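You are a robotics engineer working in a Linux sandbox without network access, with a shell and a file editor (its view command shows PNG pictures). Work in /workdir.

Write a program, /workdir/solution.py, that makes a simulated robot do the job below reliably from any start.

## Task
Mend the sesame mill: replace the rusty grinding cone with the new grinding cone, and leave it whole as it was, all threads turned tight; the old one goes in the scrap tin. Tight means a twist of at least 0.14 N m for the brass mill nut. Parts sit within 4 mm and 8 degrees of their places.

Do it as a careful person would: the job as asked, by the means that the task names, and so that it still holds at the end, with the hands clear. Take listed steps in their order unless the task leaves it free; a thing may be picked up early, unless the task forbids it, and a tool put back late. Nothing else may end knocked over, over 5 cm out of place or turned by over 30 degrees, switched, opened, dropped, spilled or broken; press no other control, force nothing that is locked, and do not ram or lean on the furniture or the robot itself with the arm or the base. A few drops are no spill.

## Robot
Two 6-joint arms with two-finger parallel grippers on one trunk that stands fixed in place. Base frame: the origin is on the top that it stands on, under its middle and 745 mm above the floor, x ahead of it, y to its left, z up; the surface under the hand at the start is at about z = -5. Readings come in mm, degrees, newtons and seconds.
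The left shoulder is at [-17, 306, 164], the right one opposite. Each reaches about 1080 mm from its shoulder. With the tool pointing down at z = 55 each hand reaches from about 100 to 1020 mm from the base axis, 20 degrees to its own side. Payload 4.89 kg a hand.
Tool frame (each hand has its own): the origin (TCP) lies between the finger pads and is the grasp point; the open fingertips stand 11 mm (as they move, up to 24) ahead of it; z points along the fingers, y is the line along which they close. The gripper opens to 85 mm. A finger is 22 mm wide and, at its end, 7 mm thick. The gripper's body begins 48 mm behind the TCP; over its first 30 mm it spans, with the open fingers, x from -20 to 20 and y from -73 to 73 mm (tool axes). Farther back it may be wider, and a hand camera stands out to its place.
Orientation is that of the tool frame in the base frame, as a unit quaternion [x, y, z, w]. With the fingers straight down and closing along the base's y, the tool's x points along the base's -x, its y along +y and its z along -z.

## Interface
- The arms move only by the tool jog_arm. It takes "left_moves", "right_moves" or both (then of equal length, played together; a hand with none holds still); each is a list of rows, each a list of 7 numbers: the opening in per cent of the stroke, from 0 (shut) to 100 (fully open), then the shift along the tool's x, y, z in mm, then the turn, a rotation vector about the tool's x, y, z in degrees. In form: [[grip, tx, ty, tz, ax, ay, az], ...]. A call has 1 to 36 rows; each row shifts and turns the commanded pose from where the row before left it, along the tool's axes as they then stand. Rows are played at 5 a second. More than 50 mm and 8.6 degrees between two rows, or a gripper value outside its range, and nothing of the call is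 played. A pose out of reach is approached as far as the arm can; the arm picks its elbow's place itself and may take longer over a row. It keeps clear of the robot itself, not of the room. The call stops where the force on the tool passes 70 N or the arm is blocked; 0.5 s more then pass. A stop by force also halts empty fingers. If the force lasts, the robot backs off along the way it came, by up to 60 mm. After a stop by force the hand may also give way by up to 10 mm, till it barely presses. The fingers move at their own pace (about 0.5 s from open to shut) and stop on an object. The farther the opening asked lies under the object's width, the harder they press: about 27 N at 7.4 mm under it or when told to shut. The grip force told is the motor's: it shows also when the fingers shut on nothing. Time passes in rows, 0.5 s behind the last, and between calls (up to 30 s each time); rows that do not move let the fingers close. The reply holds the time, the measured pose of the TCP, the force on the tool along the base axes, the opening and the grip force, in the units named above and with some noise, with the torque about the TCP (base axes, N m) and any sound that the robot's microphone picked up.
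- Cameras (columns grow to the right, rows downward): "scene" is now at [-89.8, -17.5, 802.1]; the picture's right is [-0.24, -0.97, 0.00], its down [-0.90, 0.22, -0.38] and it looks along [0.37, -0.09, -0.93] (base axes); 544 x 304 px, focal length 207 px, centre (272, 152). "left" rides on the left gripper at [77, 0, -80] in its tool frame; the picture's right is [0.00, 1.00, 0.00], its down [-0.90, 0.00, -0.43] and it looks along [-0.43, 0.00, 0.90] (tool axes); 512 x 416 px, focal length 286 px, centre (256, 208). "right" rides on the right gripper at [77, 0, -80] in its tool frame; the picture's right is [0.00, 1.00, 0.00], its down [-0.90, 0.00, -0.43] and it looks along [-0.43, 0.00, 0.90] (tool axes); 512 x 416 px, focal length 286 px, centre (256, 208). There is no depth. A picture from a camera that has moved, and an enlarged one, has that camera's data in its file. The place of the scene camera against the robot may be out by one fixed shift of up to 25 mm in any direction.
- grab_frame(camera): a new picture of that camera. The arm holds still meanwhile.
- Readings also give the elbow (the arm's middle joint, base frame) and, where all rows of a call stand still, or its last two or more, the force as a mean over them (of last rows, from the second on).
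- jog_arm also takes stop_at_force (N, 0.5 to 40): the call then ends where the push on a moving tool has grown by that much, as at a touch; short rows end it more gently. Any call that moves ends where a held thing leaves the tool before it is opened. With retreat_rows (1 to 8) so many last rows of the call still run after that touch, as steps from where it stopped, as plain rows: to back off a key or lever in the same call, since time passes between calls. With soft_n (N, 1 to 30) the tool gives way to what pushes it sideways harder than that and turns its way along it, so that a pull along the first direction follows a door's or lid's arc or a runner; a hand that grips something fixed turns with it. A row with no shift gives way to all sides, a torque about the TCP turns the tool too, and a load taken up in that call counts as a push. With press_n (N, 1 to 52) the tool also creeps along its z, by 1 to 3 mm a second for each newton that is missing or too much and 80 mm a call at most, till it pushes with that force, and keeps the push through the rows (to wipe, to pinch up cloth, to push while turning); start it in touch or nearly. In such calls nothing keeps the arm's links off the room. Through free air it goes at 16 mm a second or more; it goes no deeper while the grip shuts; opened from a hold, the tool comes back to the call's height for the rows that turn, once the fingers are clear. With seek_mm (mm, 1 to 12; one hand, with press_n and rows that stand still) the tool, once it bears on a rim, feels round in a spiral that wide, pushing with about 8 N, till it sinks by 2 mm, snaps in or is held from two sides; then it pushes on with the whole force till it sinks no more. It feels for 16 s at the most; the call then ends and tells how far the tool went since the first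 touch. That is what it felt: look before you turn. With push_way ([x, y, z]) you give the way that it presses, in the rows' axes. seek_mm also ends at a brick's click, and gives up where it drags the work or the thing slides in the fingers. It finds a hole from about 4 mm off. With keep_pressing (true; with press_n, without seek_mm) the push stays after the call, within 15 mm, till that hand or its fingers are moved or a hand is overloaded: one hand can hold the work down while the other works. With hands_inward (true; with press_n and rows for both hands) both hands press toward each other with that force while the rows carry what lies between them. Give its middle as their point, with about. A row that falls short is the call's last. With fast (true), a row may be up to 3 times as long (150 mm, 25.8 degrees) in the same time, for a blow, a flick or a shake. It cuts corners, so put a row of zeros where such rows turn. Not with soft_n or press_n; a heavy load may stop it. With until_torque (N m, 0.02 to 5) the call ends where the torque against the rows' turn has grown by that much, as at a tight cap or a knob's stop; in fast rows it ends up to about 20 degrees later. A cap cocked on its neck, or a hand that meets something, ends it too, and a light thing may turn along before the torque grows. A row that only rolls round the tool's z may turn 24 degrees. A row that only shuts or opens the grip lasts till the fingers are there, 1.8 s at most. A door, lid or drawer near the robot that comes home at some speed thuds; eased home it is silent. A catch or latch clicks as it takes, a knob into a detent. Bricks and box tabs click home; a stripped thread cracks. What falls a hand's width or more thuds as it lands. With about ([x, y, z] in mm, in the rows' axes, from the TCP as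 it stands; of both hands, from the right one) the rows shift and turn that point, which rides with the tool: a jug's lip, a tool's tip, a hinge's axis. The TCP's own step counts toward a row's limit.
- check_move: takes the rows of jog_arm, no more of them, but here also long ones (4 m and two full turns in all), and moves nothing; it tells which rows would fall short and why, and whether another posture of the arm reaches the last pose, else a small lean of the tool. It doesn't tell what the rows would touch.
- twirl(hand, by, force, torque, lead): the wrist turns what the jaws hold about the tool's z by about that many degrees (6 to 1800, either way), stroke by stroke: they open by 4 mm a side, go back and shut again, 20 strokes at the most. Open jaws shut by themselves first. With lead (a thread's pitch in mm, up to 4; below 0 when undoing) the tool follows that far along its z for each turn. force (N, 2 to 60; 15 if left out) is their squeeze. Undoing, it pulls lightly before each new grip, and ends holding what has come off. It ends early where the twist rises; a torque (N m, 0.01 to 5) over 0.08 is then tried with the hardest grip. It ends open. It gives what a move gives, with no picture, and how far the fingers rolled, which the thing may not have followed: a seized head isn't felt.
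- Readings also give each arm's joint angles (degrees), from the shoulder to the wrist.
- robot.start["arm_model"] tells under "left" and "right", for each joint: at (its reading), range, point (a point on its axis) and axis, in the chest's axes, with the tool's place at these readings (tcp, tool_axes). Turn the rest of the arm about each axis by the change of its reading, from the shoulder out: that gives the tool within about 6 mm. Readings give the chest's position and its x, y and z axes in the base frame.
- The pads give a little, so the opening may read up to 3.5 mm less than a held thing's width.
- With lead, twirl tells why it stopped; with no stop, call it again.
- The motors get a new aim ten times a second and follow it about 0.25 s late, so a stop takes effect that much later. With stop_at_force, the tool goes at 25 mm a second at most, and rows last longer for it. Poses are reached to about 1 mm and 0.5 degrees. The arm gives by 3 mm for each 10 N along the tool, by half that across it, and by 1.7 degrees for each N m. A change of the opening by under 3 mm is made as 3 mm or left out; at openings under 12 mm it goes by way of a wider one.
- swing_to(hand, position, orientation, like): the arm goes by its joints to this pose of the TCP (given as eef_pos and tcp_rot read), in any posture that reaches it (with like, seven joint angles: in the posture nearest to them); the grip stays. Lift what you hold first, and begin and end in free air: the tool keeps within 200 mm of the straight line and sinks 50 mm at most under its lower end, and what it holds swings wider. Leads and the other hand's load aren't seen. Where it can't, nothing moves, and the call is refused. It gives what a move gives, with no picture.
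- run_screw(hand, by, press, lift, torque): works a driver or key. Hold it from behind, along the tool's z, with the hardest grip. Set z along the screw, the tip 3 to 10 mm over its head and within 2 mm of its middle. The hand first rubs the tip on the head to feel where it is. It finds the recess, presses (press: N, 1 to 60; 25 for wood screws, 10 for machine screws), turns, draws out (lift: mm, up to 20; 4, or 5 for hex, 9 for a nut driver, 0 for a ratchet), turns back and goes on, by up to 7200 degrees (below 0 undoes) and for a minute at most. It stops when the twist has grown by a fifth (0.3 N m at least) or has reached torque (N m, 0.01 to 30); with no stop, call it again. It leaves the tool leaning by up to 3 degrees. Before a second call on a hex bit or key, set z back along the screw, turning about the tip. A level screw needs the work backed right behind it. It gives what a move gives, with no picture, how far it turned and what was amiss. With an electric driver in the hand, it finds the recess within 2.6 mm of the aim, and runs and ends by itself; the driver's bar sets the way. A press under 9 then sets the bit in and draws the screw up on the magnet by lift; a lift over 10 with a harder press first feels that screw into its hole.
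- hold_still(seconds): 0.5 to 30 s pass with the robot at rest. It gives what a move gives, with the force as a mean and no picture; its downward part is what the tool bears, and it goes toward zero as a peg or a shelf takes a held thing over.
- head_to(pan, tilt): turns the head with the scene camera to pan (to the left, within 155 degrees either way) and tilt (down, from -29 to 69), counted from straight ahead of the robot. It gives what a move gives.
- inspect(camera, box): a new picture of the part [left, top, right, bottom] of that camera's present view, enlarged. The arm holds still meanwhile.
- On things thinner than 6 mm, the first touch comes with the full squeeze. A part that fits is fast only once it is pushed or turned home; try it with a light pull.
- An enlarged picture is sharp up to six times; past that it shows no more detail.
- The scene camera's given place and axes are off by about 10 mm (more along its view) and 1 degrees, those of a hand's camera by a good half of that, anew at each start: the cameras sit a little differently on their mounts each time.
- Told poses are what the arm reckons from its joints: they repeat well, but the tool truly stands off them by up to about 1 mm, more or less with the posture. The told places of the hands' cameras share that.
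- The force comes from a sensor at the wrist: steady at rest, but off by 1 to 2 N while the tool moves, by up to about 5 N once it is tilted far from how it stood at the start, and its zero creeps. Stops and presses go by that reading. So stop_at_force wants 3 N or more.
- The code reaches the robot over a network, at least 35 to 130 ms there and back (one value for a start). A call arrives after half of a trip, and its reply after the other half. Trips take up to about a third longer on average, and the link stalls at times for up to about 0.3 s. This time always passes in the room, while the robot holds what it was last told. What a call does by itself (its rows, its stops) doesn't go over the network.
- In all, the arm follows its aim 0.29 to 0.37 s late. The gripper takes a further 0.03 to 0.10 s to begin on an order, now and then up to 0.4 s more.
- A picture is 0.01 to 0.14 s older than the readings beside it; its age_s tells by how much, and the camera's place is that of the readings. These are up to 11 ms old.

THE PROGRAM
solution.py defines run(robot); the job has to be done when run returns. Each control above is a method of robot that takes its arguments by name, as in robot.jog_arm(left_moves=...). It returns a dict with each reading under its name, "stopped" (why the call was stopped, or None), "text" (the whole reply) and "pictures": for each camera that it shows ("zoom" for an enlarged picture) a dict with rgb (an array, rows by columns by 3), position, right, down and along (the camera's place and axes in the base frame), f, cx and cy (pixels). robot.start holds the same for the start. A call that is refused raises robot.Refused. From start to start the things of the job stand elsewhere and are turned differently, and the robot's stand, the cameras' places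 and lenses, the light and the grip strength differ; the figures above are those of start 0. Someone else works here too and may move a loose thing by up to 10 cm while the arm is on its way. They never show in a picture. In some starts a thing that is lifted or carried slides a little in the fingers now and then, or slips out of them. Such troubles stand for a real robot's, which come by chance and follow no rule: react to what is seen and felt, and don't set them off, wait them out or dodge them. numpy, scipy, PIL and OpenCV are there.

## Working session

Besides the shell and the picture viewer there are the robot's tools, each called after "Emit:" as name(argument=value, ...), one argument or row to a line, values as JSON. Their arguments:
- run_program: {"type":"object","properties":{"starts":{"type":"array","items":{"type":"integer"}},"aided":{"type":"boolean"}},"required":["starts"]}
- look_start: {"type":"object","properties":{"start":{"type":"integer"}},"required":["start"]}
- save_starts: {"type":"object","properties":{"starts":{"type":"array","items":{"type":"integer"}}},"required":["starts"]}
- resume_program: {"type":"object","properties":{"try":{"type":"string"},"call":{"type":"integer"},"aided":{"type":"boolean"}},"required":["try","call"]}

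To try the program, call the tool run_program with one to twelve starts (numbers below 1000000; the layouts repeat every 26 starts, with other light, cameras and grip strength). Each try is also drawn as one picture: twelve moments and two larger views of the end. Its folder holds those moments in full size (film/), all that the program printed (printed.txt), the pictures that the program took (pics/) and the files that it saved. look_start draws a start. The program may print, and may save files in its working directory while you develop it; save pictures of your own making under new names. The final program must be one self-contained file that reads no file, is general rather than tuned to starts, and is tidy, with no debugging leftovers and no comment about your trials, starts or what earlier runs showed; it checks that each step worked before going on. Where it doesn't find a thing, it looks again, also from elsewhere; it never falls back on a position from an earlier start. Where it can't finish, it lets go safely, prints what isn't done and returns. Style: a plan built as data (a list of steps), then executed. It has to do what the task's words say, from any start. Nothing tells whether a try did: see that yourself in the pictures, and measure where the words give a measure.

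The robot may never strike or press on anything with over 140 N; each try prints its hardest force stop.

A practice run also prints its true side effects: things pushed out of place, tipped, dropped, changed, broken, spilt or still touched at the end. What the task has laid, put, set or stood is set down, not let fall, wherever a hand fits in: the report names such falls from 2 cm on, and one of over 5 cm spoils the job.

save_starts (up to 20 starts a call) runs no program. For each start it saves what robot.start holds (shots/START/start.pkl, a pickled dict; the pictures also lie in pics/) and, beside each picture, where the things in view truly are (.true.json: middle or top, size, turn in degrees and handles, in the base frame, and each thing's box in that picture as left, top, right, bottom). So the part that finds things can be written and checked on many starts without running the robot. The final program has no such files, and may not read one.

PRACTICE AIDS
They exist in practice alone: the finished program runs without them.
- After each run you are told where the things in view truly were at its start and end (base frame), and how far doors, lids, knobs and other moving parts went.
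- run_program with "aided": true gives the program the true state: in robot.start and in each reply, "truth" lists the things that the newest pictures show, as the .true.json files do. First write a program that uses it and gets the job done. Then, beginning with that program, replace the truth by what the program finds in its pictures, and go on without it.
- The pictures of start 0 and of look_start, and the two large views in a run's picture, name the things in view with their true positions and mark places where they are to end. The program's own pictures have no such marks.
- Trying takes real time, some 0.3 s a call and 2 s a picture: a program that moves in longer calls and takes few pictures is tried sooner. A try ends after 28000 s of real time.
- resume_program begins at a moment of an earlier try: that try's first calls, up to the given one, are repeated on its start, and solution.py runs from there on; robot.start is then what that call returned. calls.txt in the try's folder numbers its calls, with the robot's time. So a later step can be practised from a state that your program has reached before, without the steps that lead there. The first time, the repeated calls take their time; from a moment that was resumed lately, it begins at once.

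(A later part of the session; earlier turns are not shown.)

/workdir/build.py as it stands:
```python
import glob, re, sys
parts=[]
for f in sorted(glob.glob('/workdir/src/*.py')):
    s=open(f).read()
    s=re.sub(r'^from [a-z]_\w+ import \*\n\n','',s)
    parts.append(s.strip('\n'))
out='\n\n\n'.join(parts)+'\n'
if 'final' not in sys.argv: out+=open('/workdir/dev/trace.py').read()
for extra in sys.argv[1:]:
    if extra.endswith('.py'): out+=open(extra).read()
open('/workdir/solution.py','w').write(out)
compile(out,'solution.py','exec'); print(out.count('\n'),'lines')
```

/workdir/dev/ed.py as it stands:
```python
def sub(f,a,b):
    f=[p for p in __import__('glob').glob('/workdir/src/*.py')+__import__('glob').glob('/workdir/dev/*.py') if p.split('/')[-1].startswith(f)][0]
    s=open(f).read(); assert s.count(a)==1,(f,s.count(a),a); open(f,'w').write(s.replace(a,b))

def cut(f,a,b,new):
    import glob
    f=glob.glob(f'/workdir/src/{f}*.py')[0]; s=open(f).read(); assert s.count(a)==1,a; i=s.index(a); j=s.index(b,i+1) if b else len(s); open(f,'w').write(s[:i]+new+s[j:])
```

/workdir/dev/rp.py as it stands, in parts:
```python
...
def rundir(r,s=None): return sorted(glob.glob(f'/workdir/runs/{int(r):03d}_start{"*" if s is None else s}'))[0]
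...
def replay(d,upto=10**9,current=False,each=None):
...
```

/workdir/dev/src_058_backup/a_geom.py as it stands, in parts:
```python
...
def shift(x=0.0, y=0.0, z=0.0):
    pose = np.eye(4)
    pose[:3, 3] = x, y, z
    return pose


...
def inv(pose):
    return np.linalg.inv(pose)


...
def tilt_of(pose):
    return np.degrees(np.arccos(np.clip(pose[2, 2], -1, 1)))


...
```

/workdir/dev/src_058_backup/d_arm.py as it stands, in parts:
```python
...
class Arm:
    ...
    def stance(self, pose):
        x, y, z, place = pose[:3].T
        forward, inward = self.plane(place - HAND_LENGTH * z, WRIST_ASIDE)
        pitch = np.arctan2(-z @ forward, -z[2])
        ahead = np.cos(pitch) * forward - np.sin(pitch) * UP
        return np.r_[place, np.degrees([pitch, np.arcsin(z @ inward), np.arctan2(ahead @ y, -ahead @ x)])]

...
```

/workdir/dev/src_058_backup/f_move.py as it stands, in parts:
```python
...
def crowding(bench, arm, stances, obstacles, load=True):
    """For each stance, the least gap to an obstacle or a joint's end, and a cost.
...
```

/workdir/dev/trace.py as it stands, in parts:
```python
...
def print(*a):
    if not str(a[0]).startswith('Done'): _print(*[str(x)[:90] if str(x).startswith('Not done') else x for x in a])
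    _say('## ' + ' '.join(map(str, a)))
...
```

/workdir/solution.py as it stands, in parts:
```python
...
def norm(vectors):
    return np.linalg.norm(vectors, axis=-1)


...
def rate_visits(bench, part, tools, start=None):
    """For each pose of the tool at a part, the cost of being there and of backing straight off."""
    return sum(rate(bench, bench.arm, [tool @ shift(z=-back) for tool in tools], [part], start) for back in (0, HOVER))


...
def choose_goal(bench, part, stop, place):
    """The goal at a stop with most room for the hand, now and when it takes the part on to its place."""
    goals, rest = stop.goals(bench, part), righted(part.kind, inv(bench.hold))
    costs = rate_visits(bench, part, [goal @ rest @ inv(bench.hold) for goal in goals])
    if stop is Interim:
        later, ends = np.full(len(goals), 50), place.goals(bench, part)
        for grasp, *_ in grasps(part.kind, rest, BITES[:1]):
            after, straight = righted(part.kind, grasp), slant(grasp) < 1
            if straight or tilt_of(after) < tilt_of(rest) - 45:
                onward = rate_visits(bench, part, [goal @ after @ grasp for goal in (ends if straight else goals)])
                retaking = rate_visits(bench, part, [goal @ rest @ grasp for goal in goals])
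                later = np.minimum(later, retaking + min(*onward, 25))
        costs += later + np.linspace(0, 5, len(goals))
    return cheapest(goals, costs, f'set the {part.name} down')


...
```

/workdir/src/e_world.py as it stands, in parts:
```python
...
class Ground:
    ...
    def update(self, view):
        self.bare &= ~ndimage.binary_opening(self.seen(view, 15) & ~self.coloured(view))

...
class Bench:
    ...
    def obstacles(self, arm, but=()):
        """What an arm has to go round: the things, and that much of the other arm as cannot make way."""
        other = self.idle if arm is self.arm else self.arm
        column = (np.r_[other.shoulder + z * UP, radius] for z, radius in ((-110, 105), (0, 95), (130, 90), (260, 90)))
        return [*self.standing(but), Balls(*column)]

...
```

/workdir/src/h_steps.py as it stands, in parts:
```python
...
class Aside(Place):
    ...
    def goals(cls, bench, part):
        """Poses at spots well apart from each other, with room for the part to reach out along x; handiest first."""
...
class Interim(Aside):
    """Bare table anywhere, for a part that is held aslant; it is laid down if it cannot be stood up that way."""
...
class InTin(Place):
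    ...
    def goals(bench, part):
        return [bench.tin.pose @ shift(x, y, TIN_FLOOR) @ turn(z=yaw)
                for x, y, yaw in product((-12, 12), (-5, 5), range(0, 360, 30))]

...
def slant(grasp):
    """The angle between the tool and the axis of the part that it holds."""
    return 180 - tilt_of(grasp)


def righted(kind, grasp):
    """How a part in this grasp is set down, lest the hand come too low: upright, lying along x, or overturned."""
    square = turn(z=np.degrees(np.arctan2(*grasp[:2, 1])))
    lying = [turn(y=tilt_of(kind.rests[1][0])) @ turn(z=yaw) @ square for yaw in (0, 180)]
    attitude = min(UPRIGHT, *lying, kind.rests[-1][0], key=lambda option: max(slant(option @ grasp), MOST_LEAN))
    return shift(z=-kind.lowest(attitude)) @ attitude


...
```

Emit:
run_program(
  starts=[104,156,286,69,43,231,251,52],
  aided=true,
)

```text
start 104: the program ran to its end; ended at 2032 s after 1309 calls; force stops 0; side effects: none; picture: runs/061_start104/film.png
truly, at the start (base frame, mm): sesame mill middle [168.0, 1456.0, 97.0], turned -91.0 degrees; mill crank middle [167.0, 1413.0, 185.0], turned -91.0 degrees; scrap tin top [117.0, 1172.0, 1.0], turned -127.0 degrees; seeder cover middle [308.0, 85.0, 10.0], turned -90.0 degrees; bean seeder leaflet middle [561.0, -172.0, 130.0], turned -90.0 degrees; seed brush middle [164.0, 97.0, 10.0], turned -90.0 degrees; seed roller middle [163.0, 11.0, 10.0], turned -90.0 degrees
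truly, at the end (base frame, mm): sesame mill middle [169.0, 1456.0, 97.0], turned -91.0 degrees; new grinding cone middle [169.0, 1455.0, 130.0], turned 88.0 degrees; mill crank middle [169.0, 1412.0, 185.0], turned -92.0 degrees; brass mill nut middle [169.0, 1456.0, 189.0], turned -74.0 degrees; rusty grinding cone middle [106.0, 1167.0, 51.0], turned -67.0 degrees; scrap tin top [117.0, 1172.0, 1.0], turned -127.0 degrees; scrap tin middle [117.0, 1172.0, 12.0], turned -127.0 degrees; seeder cover middle [308.0, 85.0, 10.0], turned -90.0 degrees; bean seeder leaflet middle [561.0, -172.0, 130.0], turned -90.0 degrees
The nut is tight: 0.16 N m.
calls 1309 cpu 158

start 156: the program ran to its end; ended at 1908 s after 1207 calls; force stops 0; side effects: none; picture: runs/061_start156/film.png
truly, at the start (base frame, mm): sesame mill middle [168.0, 1456.0, 96.0], turned -91.0 degrees; new grinding cone middle [389.0, 1381.0, 47.0], turned 110.0 degrees; mill crank middle [167.0, 1413.0, 184.0], turned -91.0 degrees; scrap tin top [117.0, 1172.0, 1.0], turned -127.0 degrees; seeder cover middle [308.0, 85.0, 10.0], turned -90.0 degrees; shed crock middle [598.0, 828.0, 72.0], turned -90.0 degrees; bean seeder leaflet middle [561.0, -172.0, 129.0], turned -90.0 degrees
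truly, at the end (base frame, mm): sesame mill middle [167.0, 1456.0, 96.0], turned -92.0 degrees; new grinding cone middle [167.0, 1456.0, 130.0], turned 88.0 degrees; mill crank middle [166.0, 1412.0, 184.0], turned -92.0 degrees; brass mill nut middle [167.0, 1456.0, 189.0], turned -68.0 degrees; rusty grinding cone middle [106.0, 1165.0, 51.0], turned -97.0 degrees; scrap tin top [117.0, 1172.0, 1.0], turned -127.0 degrees; scrap tin middle [117.0, 1172.0, 12.0], turned -127.0 degrees; seeder cover middle [308.0, 85.0, 10.0], turned -90.0 degrees; bean seeder leaflet middle [561.0, -172.0, 129.0], turned -90.0 degrees
Setback: the hand has no room to set the nut down.
Setback: the hand has no room to set the nut down.
Setback: the hand has no room to set the nut down.
Setback: the hand has no room to set the nut down.
The nut is tight: 0.45 N m.
calls 1207 cpu 158

start 286: the program ran to its end; ended at 2136 s after 1409 calls; force stops 0; side effects: none; picture: runs/061_start286/film.png
truly, at the start (base frame, mm): sesame mill middle [168.0, 1456.0, 99.0], turned -91.0 degrees; new grinding cone middle [389.0, 1381.0, 49.0], turned 110.0 degrees; mill crank middle [167.0, 1413.0, 187.0], turned -91.0 degrees; scrap tin top [117.0, 1172.0, 3.0], turned -127.0 degrees; bean seeder leaflet middle [561.0, -172.0, 132.0], turned -90.0 degrees; seeder cover middle [308.0, 85.0, 12.0], turned -90.0 degrees
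truly, at the end (base frame, mm): sesame mill middle [169.0, 1456.0, 99.0], turned -91.0 degrees; new grinding cone middle [168.0, 1456.0, 132.0], turned 89.0 degrees; mill crank middle [168.0, 1412.0, 187.0], turned -91.0 degrees; brass mill nut middle [169.0, 1456.0, 191.0], turned -59.0 degrees; rusty grinding cone middle [127.0, 1179.0, 53.0], turned -97.0 degrees; scrap tin top [117.0, 1172.0, 3.0], turned -127.0 degrees; scrap tin middle [117.0, 1172.0, 14.0], turned -127.0 degrees; bean seeder leaflet middle [561.0, -172.0, 132.0], turned -90.0 degrees; seeder cover middle [308.0, 85.0, 12.0], turned -90.0 degrees
The nut is tight: 0.18 N m.
calls 1409 cpu 160

start 69: the program ran to its end; ended at 1101 s after 487 calls; force stops 0; side effects: none; picture: runs/061_start69/film.png
truly, at the start (base frame, mm): sesame mill middle [197.0, 113.0, 95.0], turned -30.0 degrees; new grinding cone middle [98.0, -64.0, 15.0], turned 130.0 degrees; mill crank middle [234.0, 90.0, 184.0], turned -32.0 degrees; brass mill nut middle [197.0, 113.0, 188.0], turned -28.0 degrees; rusty grinding cone middle [197.0, 114.0, 129.0], turned -32.0 degrees; scrap tin top [150.0, -190.0, 0.0], turned -107.0 degrees; sesame mill leaflet middle [456.0, 259.0, 128.0], turned -95.0 degrees
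truly, at the end (base frame, mm): sesame mill middle [196.0, 114.0, 95.0], turned -29.0 degrees; new grinding cone middle [196.0, 113.0, 129.0], turned -27.0 degrees; mill crank middle [235.0, 93.0, 183.0], turned -28.0 degrees; brass mill nut middle [196.0, 114.0, 188.0], turned 1.0 degrees; rusty grinding cone middle [149.0, -177.0, 50.0], turned -47.0 degrees; scrap tin top [150.0, -190.0, 0.0], turned -107.0 degrees; scrap tin middle [150.0, -190.0, 11.0], turned -107.0 degrees
Setback: stopped in row 21 (right hand): the held thing left the tool; the commanded pose is now the measured one.
Setback: stopped in row 4 (right hand): the held thing left the tool; the commanded pose is now the measured one.
Setback: stopped in row 5 (right hand): the held thing left the tool; the commanded pose is now the measured one.
The nut is tight: 0.17 N m.
calls 487 cpu 416

start 43: the program ran to its end; ended at 747 s after 388 calls; force stops 0; side effects: none; picture: runs/061_start43/film.png
truly, at the start (base frame, mm): sesame mill middle [197.0, 133.0, 94.0], turned -41.0 degrees; new grinding cone middle [90.0, -28.0, 14.0], turned -87.0 degrees; mill crank middle [237.0, 116.0, 183.0], turned -24.0 degrees; brass mill nut middle [197.0, 133.0, 187.0], turned -41.0 degrees; rusty grinding cone middle [197.0, 134.0, 128.0], turned -24.0 degrees; scrap tin top [150.0, -190.0, -1.0], turned -107.0 degrees; sesame mill leaflet middle [450.0, 253.0, 127.0], turned -94.0 degrees
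truly, at the end (base frame, mm): sesame mill middle [197.0, 133.0, 94.0], turned -41.0 degrees; new grinding cone middle [197.0, 134.0, 128.0], turned 139.0 degrees; mill crank middle [230.0, 105.0, 183.0], turned -41.0 degrees; brass mill nut middle [197.0, 133.0, 187.0], turned -39.0 degrees; rusty grinding cone middle [158.0, -180.0, 49.0], turned -47.0 degrees; scrap tin top [150.0, -190.0, -1.0], turned -107.0 degrees; scrap tin middle [150.0, -190.0, 10.0], turned -107.0 degrees
Setback: the fingers did not close on the crank as they should.
The nut is tight: 0.20 N m.
calls 388 cpu 181

start 231: the program ran to its end; ended at 637 s after 322 calls; force stops 0; side effects: none; picture: runs/061_start231/film.png
truly, at the start (base frame, mm): sesame mill middle [185.0, 116.0, 91.0], turned -156.0 degrees; new grinding cone middle [204.0, -74.0, 42.0], turned -92.0 degrees; mill crank middle [145.0, 99.0, 180.0], turned -156.0 degrees; brass mill nut middle [185.0, 116.0, 184.0], turned -156.0 degrees; rusty grinding cone middle [185.0, 116.0, 125.0], turned -156.0 degrees; scrap tin top [79.0, -206.0, -4.0], turned -118.0 degrees; sesame mill leaflet middle [504.0, 324.0, 124.0], turned -103.0 degrees
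truly, at the end (base frame, mm): sesame mill middle [185.0, 117.0, 91.0], turned -156.0 degrees; new grinding cone middle [185.0, 116.0, 125.0], turned -66.0 degrees; mill crank middle [145.0, 98.0, 180.0], turned -156.0 degrees; brass mill nut middle [185.0, 117.0, 184.0], turned -165.0 degrees; rusty grinding cone middle [89.0, -198.0, 46.0], turned -179.0 degrees; scrap tin top [79.0, -206.0, -4.0], turned -118.0 degrees; scrap tin middle [79.0, -206.0, 7.0], turned -118.0 degrees
The nut is tight: 0.20 N m.
calls 322 cpu 128

start 251: the program ran to its end; ended at 806 s after 404 calls; force stops 0; side effects: none; picture: runs/061_start251/film.png
truly, at the start (base frame, mm): sesame mill middle [261.0, 112.0, 98.0], turned -19.0 degrees; new grinding cone middle [168.0, -29.0, 48.0], turned -76.0 degrees; mill crank middle [295.0, 84.0, 186.0], turned -39.0 degrees; brass mill nut middle [261.0, 112.0, 190.0], turned -19.0 degrees; rusty grinding cone middle [262.0, 112.0, 131.0], turned -39.0 degrees; scrap tin top [150.0, -190.0, 2.0], turned -107.0 degrees; sesame mill leaflet middle [474.0, 255.0, 131.0], turned -91.0 degrees
truly, at the end (base frame, mm): sesame mill middle [261.0, 112.0, 98.0], turned -19.0 degrees; new grinding cone middle [261.0, 112.0, 132.0], turned -20.0 degrees; mill crank middle [303.0, 98.0, 186.0], turned -20.0 degrees; brass mill nut middle [261.0, 112.0, 190.0], turned 42.0 degrees; rusty grinding cone middle [151.0, -204.0, 52.0], turned -77.0 degrees; scrap tin top [150.0, -190.0, 2.0], turned -107.0 degrees; scrap tin middle [150.0, -190.0, 13.0], turned -107.0 degrees
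Setback: stopped in row 4 (left hand): the held thing left the tool; the commanded pose is now the measured one.
The nut is tight: 0.18 N m.
calls 404 cpu 175

start 52: the program ran to its end; ended at 1077 s after 437 calls; force stops 0; side effects: none; picture: runs/061_start52/film.png
truly, at the start (base frame, mm): sesame mill middle [238.0, -258.0, 93.0], turned 89.0 degrees; new grinding cone middle [17.0, -183.0, 43.0], turned -70.0 degrees; mill crank middle [240.0, -215.0, 181.0], turned 89.0 degrees; brass mill nut middle [238.0, -258.0, 185.0], turned 89.0 degrees; rusty grinding cone middle [238.0, -258.0, 126.0], turned 89.0 degrees; scrap tin top [290.0, 25.0, -3.0], turned 53.0 degrees
truly, at the end (base frame, mm): sesame mill middle [238.0, -258.0, 93.0], turned 89.0 degrees; new grinding cone middle [239.0, -258.0, 126.0], turned -1.0 degrees; mill crank middle [240.0, -215.0, 181.0], turned 89.0 degrees; brass mill nut middle [238.0, -258.0, 185.0], turned 104.0 degrees; rusty grinding cone middle [292.0, 38.0, 47.0], turned 114.0 degrees; scrap tin top [290.0, 25.0, -3.0], turned 53.0 degrees; scrap tin middle [290.0, 25.0, 8.0], turned 53.0 degrees
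Setback: the fingers did not close on the nut as they should.
The nut is tight: 0.18 N m.
calls 437 cpu 473
```

```bash
cd /workdir && for s in 104 286 69 52 251; do echo == $s; sed -n '/Done: set the nut/,/The nut is tight/p' runs/061_start$s/log.txt | grep "jog_ .3 \|until" | tail -12 | sed -E 's/^ *#([0-9]+) .* (g[0-9]+) (\{.until)?.*M\[[^,]*, [^,]*, ([^]]*)\].* (r[-0-9.]+).*/\2\3:\4@\5/' | tr '\n' ' '; echo; done; grep -n -B12 "no room to set" runs/061_start156/log.txt | grep -v "match(\|TRUE" | sed -E 's/(travel\(\([^)]*\)).*/\1/' | cut -c1-140 | head -40
```

```text
== 104
g0:0.15@r-23.4 g0:0.17@r-25.2 g48:0.13@r-25.6 g48:-0.12@r9.0 g0{'until:0.14@r-22.8 g0:0.15@r-22.8 g0:0.21@r-25.2 g48:0.12@r-25.2 g48:-0.12@r8.8 g0{'until:-0.22@r-6.4 g0:0.22@r-7.7 g48:0.01@r-8.1 
== 286
g48:-0.07@r-25.6 g48:-0.22@r9.0 g0{'until:-0.13@r-23.1 g0:-0.09@r-25.2 g48:-0.09@r-25.2 g48:-0.19@r9.2 g0{'until:-0.23@r-8.8 g0:-0.05@r-10.1 g0:-0.01@r-12.3 g0:0.0@r-14.5 g0:0.03@r-16.6 g48:-0.17@r-17.0 
== 69
g48:0.02@r-154.7 g0{'until:0.03@r57.2 g0{'until:0.03@r139.3 g0:0.02@r139.3 g48:-0.01@r-154.8 g0{'until:-0.12@r-64.0 g0:0.1@r-61.8 g0:0.12@r-59.2 g0:0.15@r-56.8 g0:0.16@r-54.5 g0:0.22@r-51.8 g48:0.01@r-51.6 
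== 52
g30:0.03@r-139.5 g48:0.02@r155.0 g0{'until:0.04@r-57.4 g0{'until:0.02@r-139.5 g0:0.02@r-139.5 g48:0.01@r154.8 g0{'until:-0.1@r65.0 g0:0.15@r62.9 g0:0.17@r60.6 g0:0.22@r57.9 g0:0.21@r55.5 g48:0.02@r55.0 
== 251
g30:0.04@r-139.9 g48:0.01@r155.1 g0{'until:0.02@r-56.9 g0{'until:0.04@r-139.4 g0:0.03@r-139.5 g48:-0.01@r154.8 g0{'until:-0.11@r63.6 g0:0.15@r61.8 g0:0.15@r59.2 g0:0.2@r56.8 g0:0.21@r54.4 g48:0.01@r53.9 
765-     #479 t772.5 jog_ l4 g30  [168.3, 1451.5, 218.7] F[1.7, 0.9, 2.3] M[-0.44, 0.08, 0.17] w27.7 f18.4 r8.8  
767-     #480 t774.1 jog_ l4 g30  [168.3, 1451.6, 221.2] F[1.7, 0.5, 2.2] M[-0.38, 0.08, 0.14] w27.7 f18.6 r8.8  
769-  comes_off(-4.10) = True
770-     #481 t775.4 jog_ l2 g0  [168.3, 1451.6, 220.9] F[1.7, 0.4, 2.0] M[-0.36, 0.09, 0.15] w27.7 f37.8 r8.8  
771-     #482 t777.0 jog_ l4 g0  [168.2, 1451.8, 265.1] F[1.3, 0.5, 2.9] M[-0.43, 0.03, 0.1] w27.7 f37.3 r8.8  
773-> put(nut, on the table)
774-     #483 inspect {'camera': 'left', 'box': [176, 215, 298, 314]} 
776-  measure_hold() = True hold [16.25  0.33 20.98] rv [-43.69  -0.38]
777:## Setback: the hand has no room to set the nut down.
778-> recover()
779-> put(nut, on the table)
780-     #484 inspect {'camera': 'left', 'box': [177, 215, 298, 314]} 
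782-  measure_hold() = True hold [16.27  0.26 20.89] rv [-43.69  -0.38]
783:## Setback: the hand has no room to set the nut down.
784-> recover()
785-> put(nut, on the table)
786-     #485 inspect {'camera': 'left', 'box': [176, 215, 298, 314]} 
788-  measure_hold() = True hold [16.24  0.24 20.93] rv [-43.68  -0.4 ]
789:## Setback: the hand has no room to set the nut down.
790-> recover()
791-> put(nut, on the table)
792-     #486 inspect {'camera': 'left', 'box': [176, 215, 298, 314]} 
794-  measure_hold() = True hold [16.14  0.33 20.88] rv [-43.67  -0.37]
795:## Setback: the hand has no room to set the nut down.
```

```bash
cd /workdir && sed -n 796,830p runs/061_start156/log.txt | grep -v "match(" | sed -E 's/(travel\(\([^)]*\)).*/\1/' | cut -c1-140; cat > /tmp/t.py <<'EOF'
import sys; sys.path.insert(0,'dev')
from rp import *
ns,b,ev,views=replay(rundir(61,156),483)
globals().update({k:v for k,v in ns.items() if k!='print'})
part=b.nut; goals=Interim.goals(b,part); rest=righted(part.kind,inv(b.hold)); print(len(goals),slant(b.hold),tilt_of(rest),inv(b.hold)[:3,3])
tools=[g@rest@inv(b.hold) for g in goals]
for back in (0,80):
    st=np.array([b.arm.stance(t@shift(z=-back)) for t in tools]); g,c=crowding(b,b.arm,st,b.obstacles(b.arm,[part]),load=False); i=np.argsort(c)[:5]; print(back,g[i].round(1),c[i].round(1),st[i[0]].round())
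EOF
OMP_NUM_THREADS=2 python /tmp/t.py
```

```text
> recover()
> put(nut, on the table)
     #487 inspect {'camera': 'left', 'box': [177, 216, 298, 315]} 
  measure_hold() = True hold [17.    0.41 19.29] rv [-42.49  -0.2 ]
> travel((310.56 1262.14 66.55 y-84.9 t132.1)
     #488 t789.2 jog_ l12 g0  [310.3, 1261.7, 67.3] F[2.2, 0.6, 2.6] M[-0.43, 0.18, 0.23] w27.7 f37.7 r10.6  
          TRUE brass mill nut ([311.0, 1265.0, 50.0], -65.0, 0)
     #489 inspect {'camera': 'left', 'box': [175, 215, 299, 316]} 
  measure_hold() = True hold [16.91  0.22 19.35] rv [-42.56  -0.31]
     #490 grab_frame {'camera': 'left'} 
     #491 t790.9 jog_ l1 g0  [310.3, 1261.7, 67.2] F[1.7, 0.6, 2.8] M[-0.45, 0.15, 0.17] w27.7 f36.8 r11.4  
          TRUE brass mill nut ([311.0, 1265.0, 50.0], -64.0, 0)
     #492 t793.3 jog_ l2 g0 {'stop_at_force': 10.0} [310.5, 1262.2, 25.6] F[2.2, 0.7, 2.7] M[-0.44, 0.18, 0.25] w27.7 f37.3 r11.4  
          TRUE brass mill nut ([311.0, 1266.0, 8.0], -64.0, 0)
     #493 t794.2 jog_ l1 g0  [310.4, 1262.2, 25.6] F[2.3, 0.6, 2.8] M[-0.44, 0.19, 0.24] w27.7 f37.7 r11.4  
     #494 t795.6 jog_ l3 g0  [310.4, 1262.2, 25.6] F[2.3, 0.4, 3.0] M[-0.45, 0.18, 0.25] w27.7 f37.5 r11.4  
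     #495 t797.1 jog_ l4 g0 {'stop_at_force': 10.0} [310.8, 1262.3, 21.6] F[2.1, 0.4, 5.9] M[-0.41, 0.16, 0.2] w27.7 f37.3 r11.1  
          TRUE brass mill nut ([311.0, 1266.0, 5.0], -64.0, 0)
     #496 t798.5 jog_ l3 g0  [310.8, 1262.3, 21.6] F[2.2, 0.6, 6.1] M[-0.41, 0.16, 0.22] w27.7 f37.4 r11.1  
  lower((310.36 1261.97 21.51 y-84.5 t132.0), 0.00) = True
> let_go()
     #497 t799.8 jog_ l2 g51  [310.7, 1262.0, 20.2] F[2.1, 0.5, 3.3] M[-0.43, 0.16, 0.2] w43.7 f0.1 r11.1  
     #498 t801.4 jog_ l4 g51  [315.9, 1202.7, 73.2] F[1.4, 0.9, 2.7] M[-0.41, 0.12, 0.16] w43.7 f0.1 r12.1  
> confirm(nut)
     #499 inspect {'camera': 'left', 'box': [178, 139, 310, 247]} 
  measure(left, nut, [(310.33 1265.35 -3.91 y-60.1 t0.3) ..51], 12) = [(310.05 1265.85 -3.91 y-48.2 t0.3), 0.86]
  confirm(nut) = True
## Done: unscrew the nut and lay it aside.
> take(crank, on the table)
> reach_for(crank, on the table)
96 49.69294888981784 0.0 [ 5.0446645  -2.15064873 25.96448167]
0 [-4.2 -4.2 -4.2 -4.2 -4.2] [1.4 1.4 1.4 1.4 1.4] [ 401. 1245.   22.  -47.  -18.  -16.]
80 [47.6 47.6 47.6 47.6 47.6] [0. 0. 0. 0. 0.] [ 406. 1184.   74.  -47.  -19.  -18.]
```

```bash
cd /workdir && cat > /tmp/e.py <<'EOF'
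import sys; sys.path.insert(0,'dev')
from ed import *
sub('h_', "costs = rate_visits(bench, part, [goal @ rest @ inv(bench.hold) for goal in goals])", "costs = rate_visits(bench, part, [goal @ shift(z=3) @ rest @ inv(bench.hold) for goal in goals])")
EOF
python /tmp/e.py; grep -l "seek_mm" runs/05[89]*/log.txt runs/06*/log.txt; python build.py final; python -m pyflakes solution.py 2>&1 | head; awk 'length>124{print FILENAME": "FNR": "length}' solution.py; python - <<'EOF'
import ast,re,collections
s=open('/workdir/solution.py').read(); t=ast.parse(s)
words=collections.Counter(re.findall(r'[A-Za-z_]\w*',s))
names=set()
for n in ast.walk(t):
    if isinstance(n,(ast.FunctionDef,ast.ClassDef)): names.add(n.name)
    elif isinstance(n,ast.Name) and isinstance(n.ctx,ast.Store): names.add(n.id)
    elif isinstance(n,ast.alias): names.add(n.asname or n.name)
    elif isinstance(n,ast.Attribute) and isinstance(n.ctx,ast.Store): names.add(n.attr)
print([n for n in names if words[n]<2])
for f in ast.walk(t):
    if isinstance(f,ast.FunctionDef):
        st={n.id for n in ast.walk(f) if isinstance(n,ast.Name) and isinstance(n.ctx,ast.Store)}|{a.arg for a in f.args.args}
        ld={n.id for n in ast.walk(f) if isinstance(n,ast.Name) and isinstance(n.ctx,ast.Load)}
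        if st-ld-{'_','self'}: print(f.name,st-ld-{'_','self'})
EOF
sed -n 1,30p solution.py; grep -n "#" solution.py | grep -v "# -----"; grep -n "truth\|open(\|pickle" solution.py
```

```text
runs/059_start182/log.txt
runs/060_start104/log.txt
runs/060_start156/log.txt
runs/060_start26/log.txt
runs/061_start104/log.txt
runs/061_start156/log.txt
runs/061_start69/log.txt
2157 lines
python3.13: No module named pyflakes
solution.py: 266: 125
solution.py: 1050: 125
solution.py: 1068: 125
['run']
entry {'part'}
shun {'bench', 'goal'}
goals {'part'}
recheck {'part'}
from collections import namedtuple
from contextlib import suppress
from functools import lru_cache
from itertools import compress, product

import cv2
import numpy as np
from scipy import ndimage
from scipy.optimize import least_squares
from scipy.spatial import ConvexHull
from scipy.spatial.distance import cdist
from scipy.spatial.transform import Rotation


# ---------------------------------------------------------------- poses (4 x 4, mm, degrees)

def shift(x=0.0, y=0.0, z=0.0):
    pose = np.eye(4)
    pose[:3, 3] = x, y, z
    return pose


def turn(x=0.0, y=0.0, z=0.0):
    pose = np.eye(4)
    pose[:3, :3] = cv2.Rodrigues(np.radians([float(x), float(y), float(z)]))[0]
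    return pose


def inv(pose):
    return np.linalg.inv(pose)
164:# Each has its origin under its axis, z up as it sits in the mill; the crank points along x.
```

```bash
cd /workdir && grep -h -B1 -A2 "seek_mm" runs/061_start69/log.txt runs/061_start104/log.txt | grep -v TRUE | sed -E "s/'push_way': \[[^]]*\]/pw/" | cut -c1-230; sed -n '266p;1050p;1068p' solution.py; sed -n 1,160p src/a_geom.py | sed -n 30,160p
```

```text
  lower((194.80 113.72 191.43 y153.4 t179.6), 14.50) = True
     #374 t897.6 jog_ r10 g0 {'press_n': 6, 'seek_mm': 3, pw} [196.2, 112.9, 189.8] F[-0.7, -0.8, 1.4] M[0.14, -0.14, 0.02] w32.0 f29.6 r87.4 STOP stopped in row 10 (right hand): it sank and bears again, or is held from two sides;
--
  lower((167.22 1448.75 192.96 y-90.8 t135.3), 14.50) = True
     #662 t1110.4 jog_ l10 g0 {'press_n': 6, 'seek_mm': 3, pw} [166.8, 1448.4, 192.5] F[0.1, -3.7, 1.3] M[0.42, -0.01, 0.0] w32.0 f36.9 r-2.0 STOP stopped in row 10 (left hand): it sank and bears again, or is held from two sides; 
--
  lower((167.66 1448.07 217.23 y-92.9 t135.2), 7.30) = True
     #695 t1173.2 jog_ l10 g0 {'press_n': 6, 'seek_mm': 3, pw} [166.1, 1445.9, 217.0] F[0.8, -3.1, 1.1] M[0.38, 0.04, 0.0] w27.5 f37.3 r-3.7 STOP stopped in row 10 (left hand): it sank and bears again, or is held from two sides; t
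> let_go()
             ('brown', printed([(-155, 165), (-132, 155), (-108, 165), (-132, 185), (-28, 38), (5, 26), (32, 38), (0, 60)])),
        rows = int(np.ceil(max(norm((end - start)[:3]) / 42, abs(end - start)[3:].sum() / 8 + norm((end - start)[:2]) / 60)))
    """The cheapest list of corners along which nothing is touched, with its cost; loads stay low and well over the table."""
    return np.linalg.inv(pose)


def apply(pose, points):
    return np.asarray(points, float) @ pose[:3, :3].T + pose[:3, 3]


def rotvec(pose):
    return Rotation.from_matrix(pose[:3, :3]).as_rotvec(degrees=True)


def yaw_of(pose):
    return np.degrees(np.arctan2(pose[1, 0], pose[0, 0]))


def tilt_of(pose):
    return np.degrees(np.arccos(np.clip(pose[2, 2], -1, 1)))


def wrap(angle, period=360.0):
    return (angle + period / 2) % period - period / 2


def norm(vectors):
    return np.linalg.norm(vectors, axis=-1)


def apart(a, b):
    return norm(a[:3, 3] - b[:3, 3])


# ---------------------------------------------------------------- shapes

def ring(radius, z, sides=32, x=0.0):
    angle = np.arange(sides) * 2 * np.pi / sides
    return np.c_[x + radius * np.cos(angle), radius * np.sin(angle), np.full(sides, z)]


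def lathe(*profile, sides=32, x=0.0):
    return np.vstack([ring(radius, z, sides, x) for radius, z in profile])


def oblong(half_x, half_y, z):
    return np.array([[half_x, half_y, z], [-half_x, half_y, z], [-half_x, -half_y, z], [half_x, -half_y, z]], float)


def rounded(half_x, half_y, radius, *heights):
    return np.vstack([corner + ring(radius, 0, 12) for z in heights
                      for corner in oblong(half_x - radius, half_y - radius, z)])


def block(xs, ys, zs):
    return np.array([[x, y, z] for x in xs for y in ys for z in zs], float)


class Shape:
    """Convex solids plus outlines drawn on them; tells which edges a camera would see.

    marks are (closed outline, normal of its face); screens hide edges but show none;
    paint lists (colour, surface points of that colour), of which the share tint can be counted on to show.
    """

    def __init__(self, solids=(), marks=(), screens=(), paint=(), tint=0.4, spacing=1.5):
        self.paint, self.tint, self.planes, edges = paint, tint, [], []
        for index, corners in enumerate([*solids, *screens]):
            hull = ConvexHull(corners)
            self.planes.append(np.unique(hull.equations.round(5), axis=0))
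            if index < len(solids):
                edges += self._hull_edges(hull)
        for outline, normal in marks:
            edges += [(a, b, normal, normal, True) for a, b in zip(outline, np.roll(outline, 1, axis=0))]
        rows = []
        for a, b, left, right, sharp in edges:
            count = max(1, round(norm(b - a) / spacing))
            rows += [[*(a + (b - a) * (k + 0.5) / count), *(b - a) / norm(b - a), *left, *right, sharp]
                     for k in range(count)]
        rows = np.reshape(rows, (-1, 13))
        self.points, self.tangents, self.left, self.right = np.split(rows[:, :12], 4, axis=1)
        self.sharp = rows[:, 12] > 0
        self.corners = np.vstack([*solids, *screens])
        self.middle, self.size = (self.corners.min(0) + self.corners.max(0)) / 2, np.ptp(self.corners, axis=0)
        self.grain = max(min(self.size.min() / 24, 3.0), (self.size.max() - 200) / 25)

    @staticmethod
    def _hull_edges(hull):
        edges = []
        for face, neighbours in enumerate(hull.neighbors):
            for k, other in enumerate(neighbours):
                left, right = hull.equations[face, :3], hull.equations[other, :3]
                if other > face and left @ right < 0.9999:
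                    a, b = hull.points[np.delete(hull.simplices[face], k)]
                    edges.append((a, b, left, right, left @ right < 0.7))
        return edges

    def hides(self, points, eye, margin=-0.2):
        hidden = np.zeros(len(points), bool)
        for planes in self.planes:
            near = points @ planes[:, :3].T + planes[:, 3] - margin
            far = planes[:, :3] @ eye + planes[:, 3] - margin
            cut = near / (near - far + 1e-12)
            enter = np.where(near > 0, np.where(far > 0, 2.0, cut), 0.0).max(1)
            leave = np.where((near <= 0) & (far > 0), cut, 1.0).min(1)
            hidden |= enter < leave
        return hidden

    def distance(self, points):
        return np.min([(points @ planes[:, :3].T + planes[:, 3]).max(-1) for planes in self.planes], axis=0)

    def edges_seen(self, eye):
        sight = eye - self.points
        left, right = (sight * self.left).sum(1) > 0, (sight * self.right).sum(1) > 0
        index = np.flatnonzero((left != right) | (self.sharp & left))
        index = index[~self.hides(self.points[index], eye)]
        return self.points[index], self.tangents[index]


class Balls:
    """Balls, given as rows of (x, y, z, radius), that like a Shape can be in the way of a look or a move."""

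    def __init__(self, *clusters):
        rows = np.vstack([cluster.reshape(-1, 4) for cluster in clusters])
        self.centres, self.radii = rows[:, :3], rows[:, 3]

    def hides(self, points, eye, margin=0.0):
        sights, offsets = points - eye, self.centres - eye
        lengths = norm(sights)[:, None]
        along = sights @ offsets.T / lengths
        return ((along > 0) & (along < lengths) & (norm(offsets) ** 2 - along ** 2 < (self.radii + margin) ** 2)).any(1)

    def distance(self, points):
        return (cdist(points.reshape(-1, 3), self.centres) - self.radii).min(1).reshape(points.shape[:-1])
```

```bash
cd /workdir && cat > /tmp/e.py <<'EOF'
import sys; sys.path.insert(0,'dev')
from ed import *
sub('b_', "(-108, 165), (-132, 185), (-28, 38), (5, 26), (32, 38), (0, 60)])),", "(-108, 165), (-132, 185),\n                                (-28, 38), (5, 26), (32, 38), (0, 60)])),")
sub('f_', "        rows = int(np.ceil(max(norm((end - start)[:3]) / 42, abs(end - start)[3:].sum() / 8 + norm((end - start)[:2]) / 60)))\n", "        change = abs(end - start)\n        rows = int(np.ceil(max(norm(change[:3]) / 42, change[3:].sum() / 8 + norm(change[:2]) / 60)))\n")
sub('f_', "The cheapest list of corners along which nothing is touched, with its cost; loads stay low and well over the table.", "The cost and corners of the cheapest way that touches nothing; loads stay low and well over the table.")
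EOF
python /tmp/e.py; python build.py final; rm -rf dev/src_062_backup; cp -r src dev/src_062_backup; awk 'length>124' solution.py; tail -12 solution.py; md5sum solution.py
```

```text
2159 lines
            bench.cramped += [bench.arm] * isinstance(setback, Cramped)
    return False


def run(robot):
    bench = Bench(robot)
    for number, (title, *step) in enumerate(PLAN):
        if not attempt(bench, *step):
            attempt(bench, give_up)
            print('Not done: ' + '; '.join(left[0] for left in PLAN[number:]) + '.')
            return
        print(f'Done: {title}.')
dc0ecf8b6b842f1bc6f1c666874d23bc  solution.py
```

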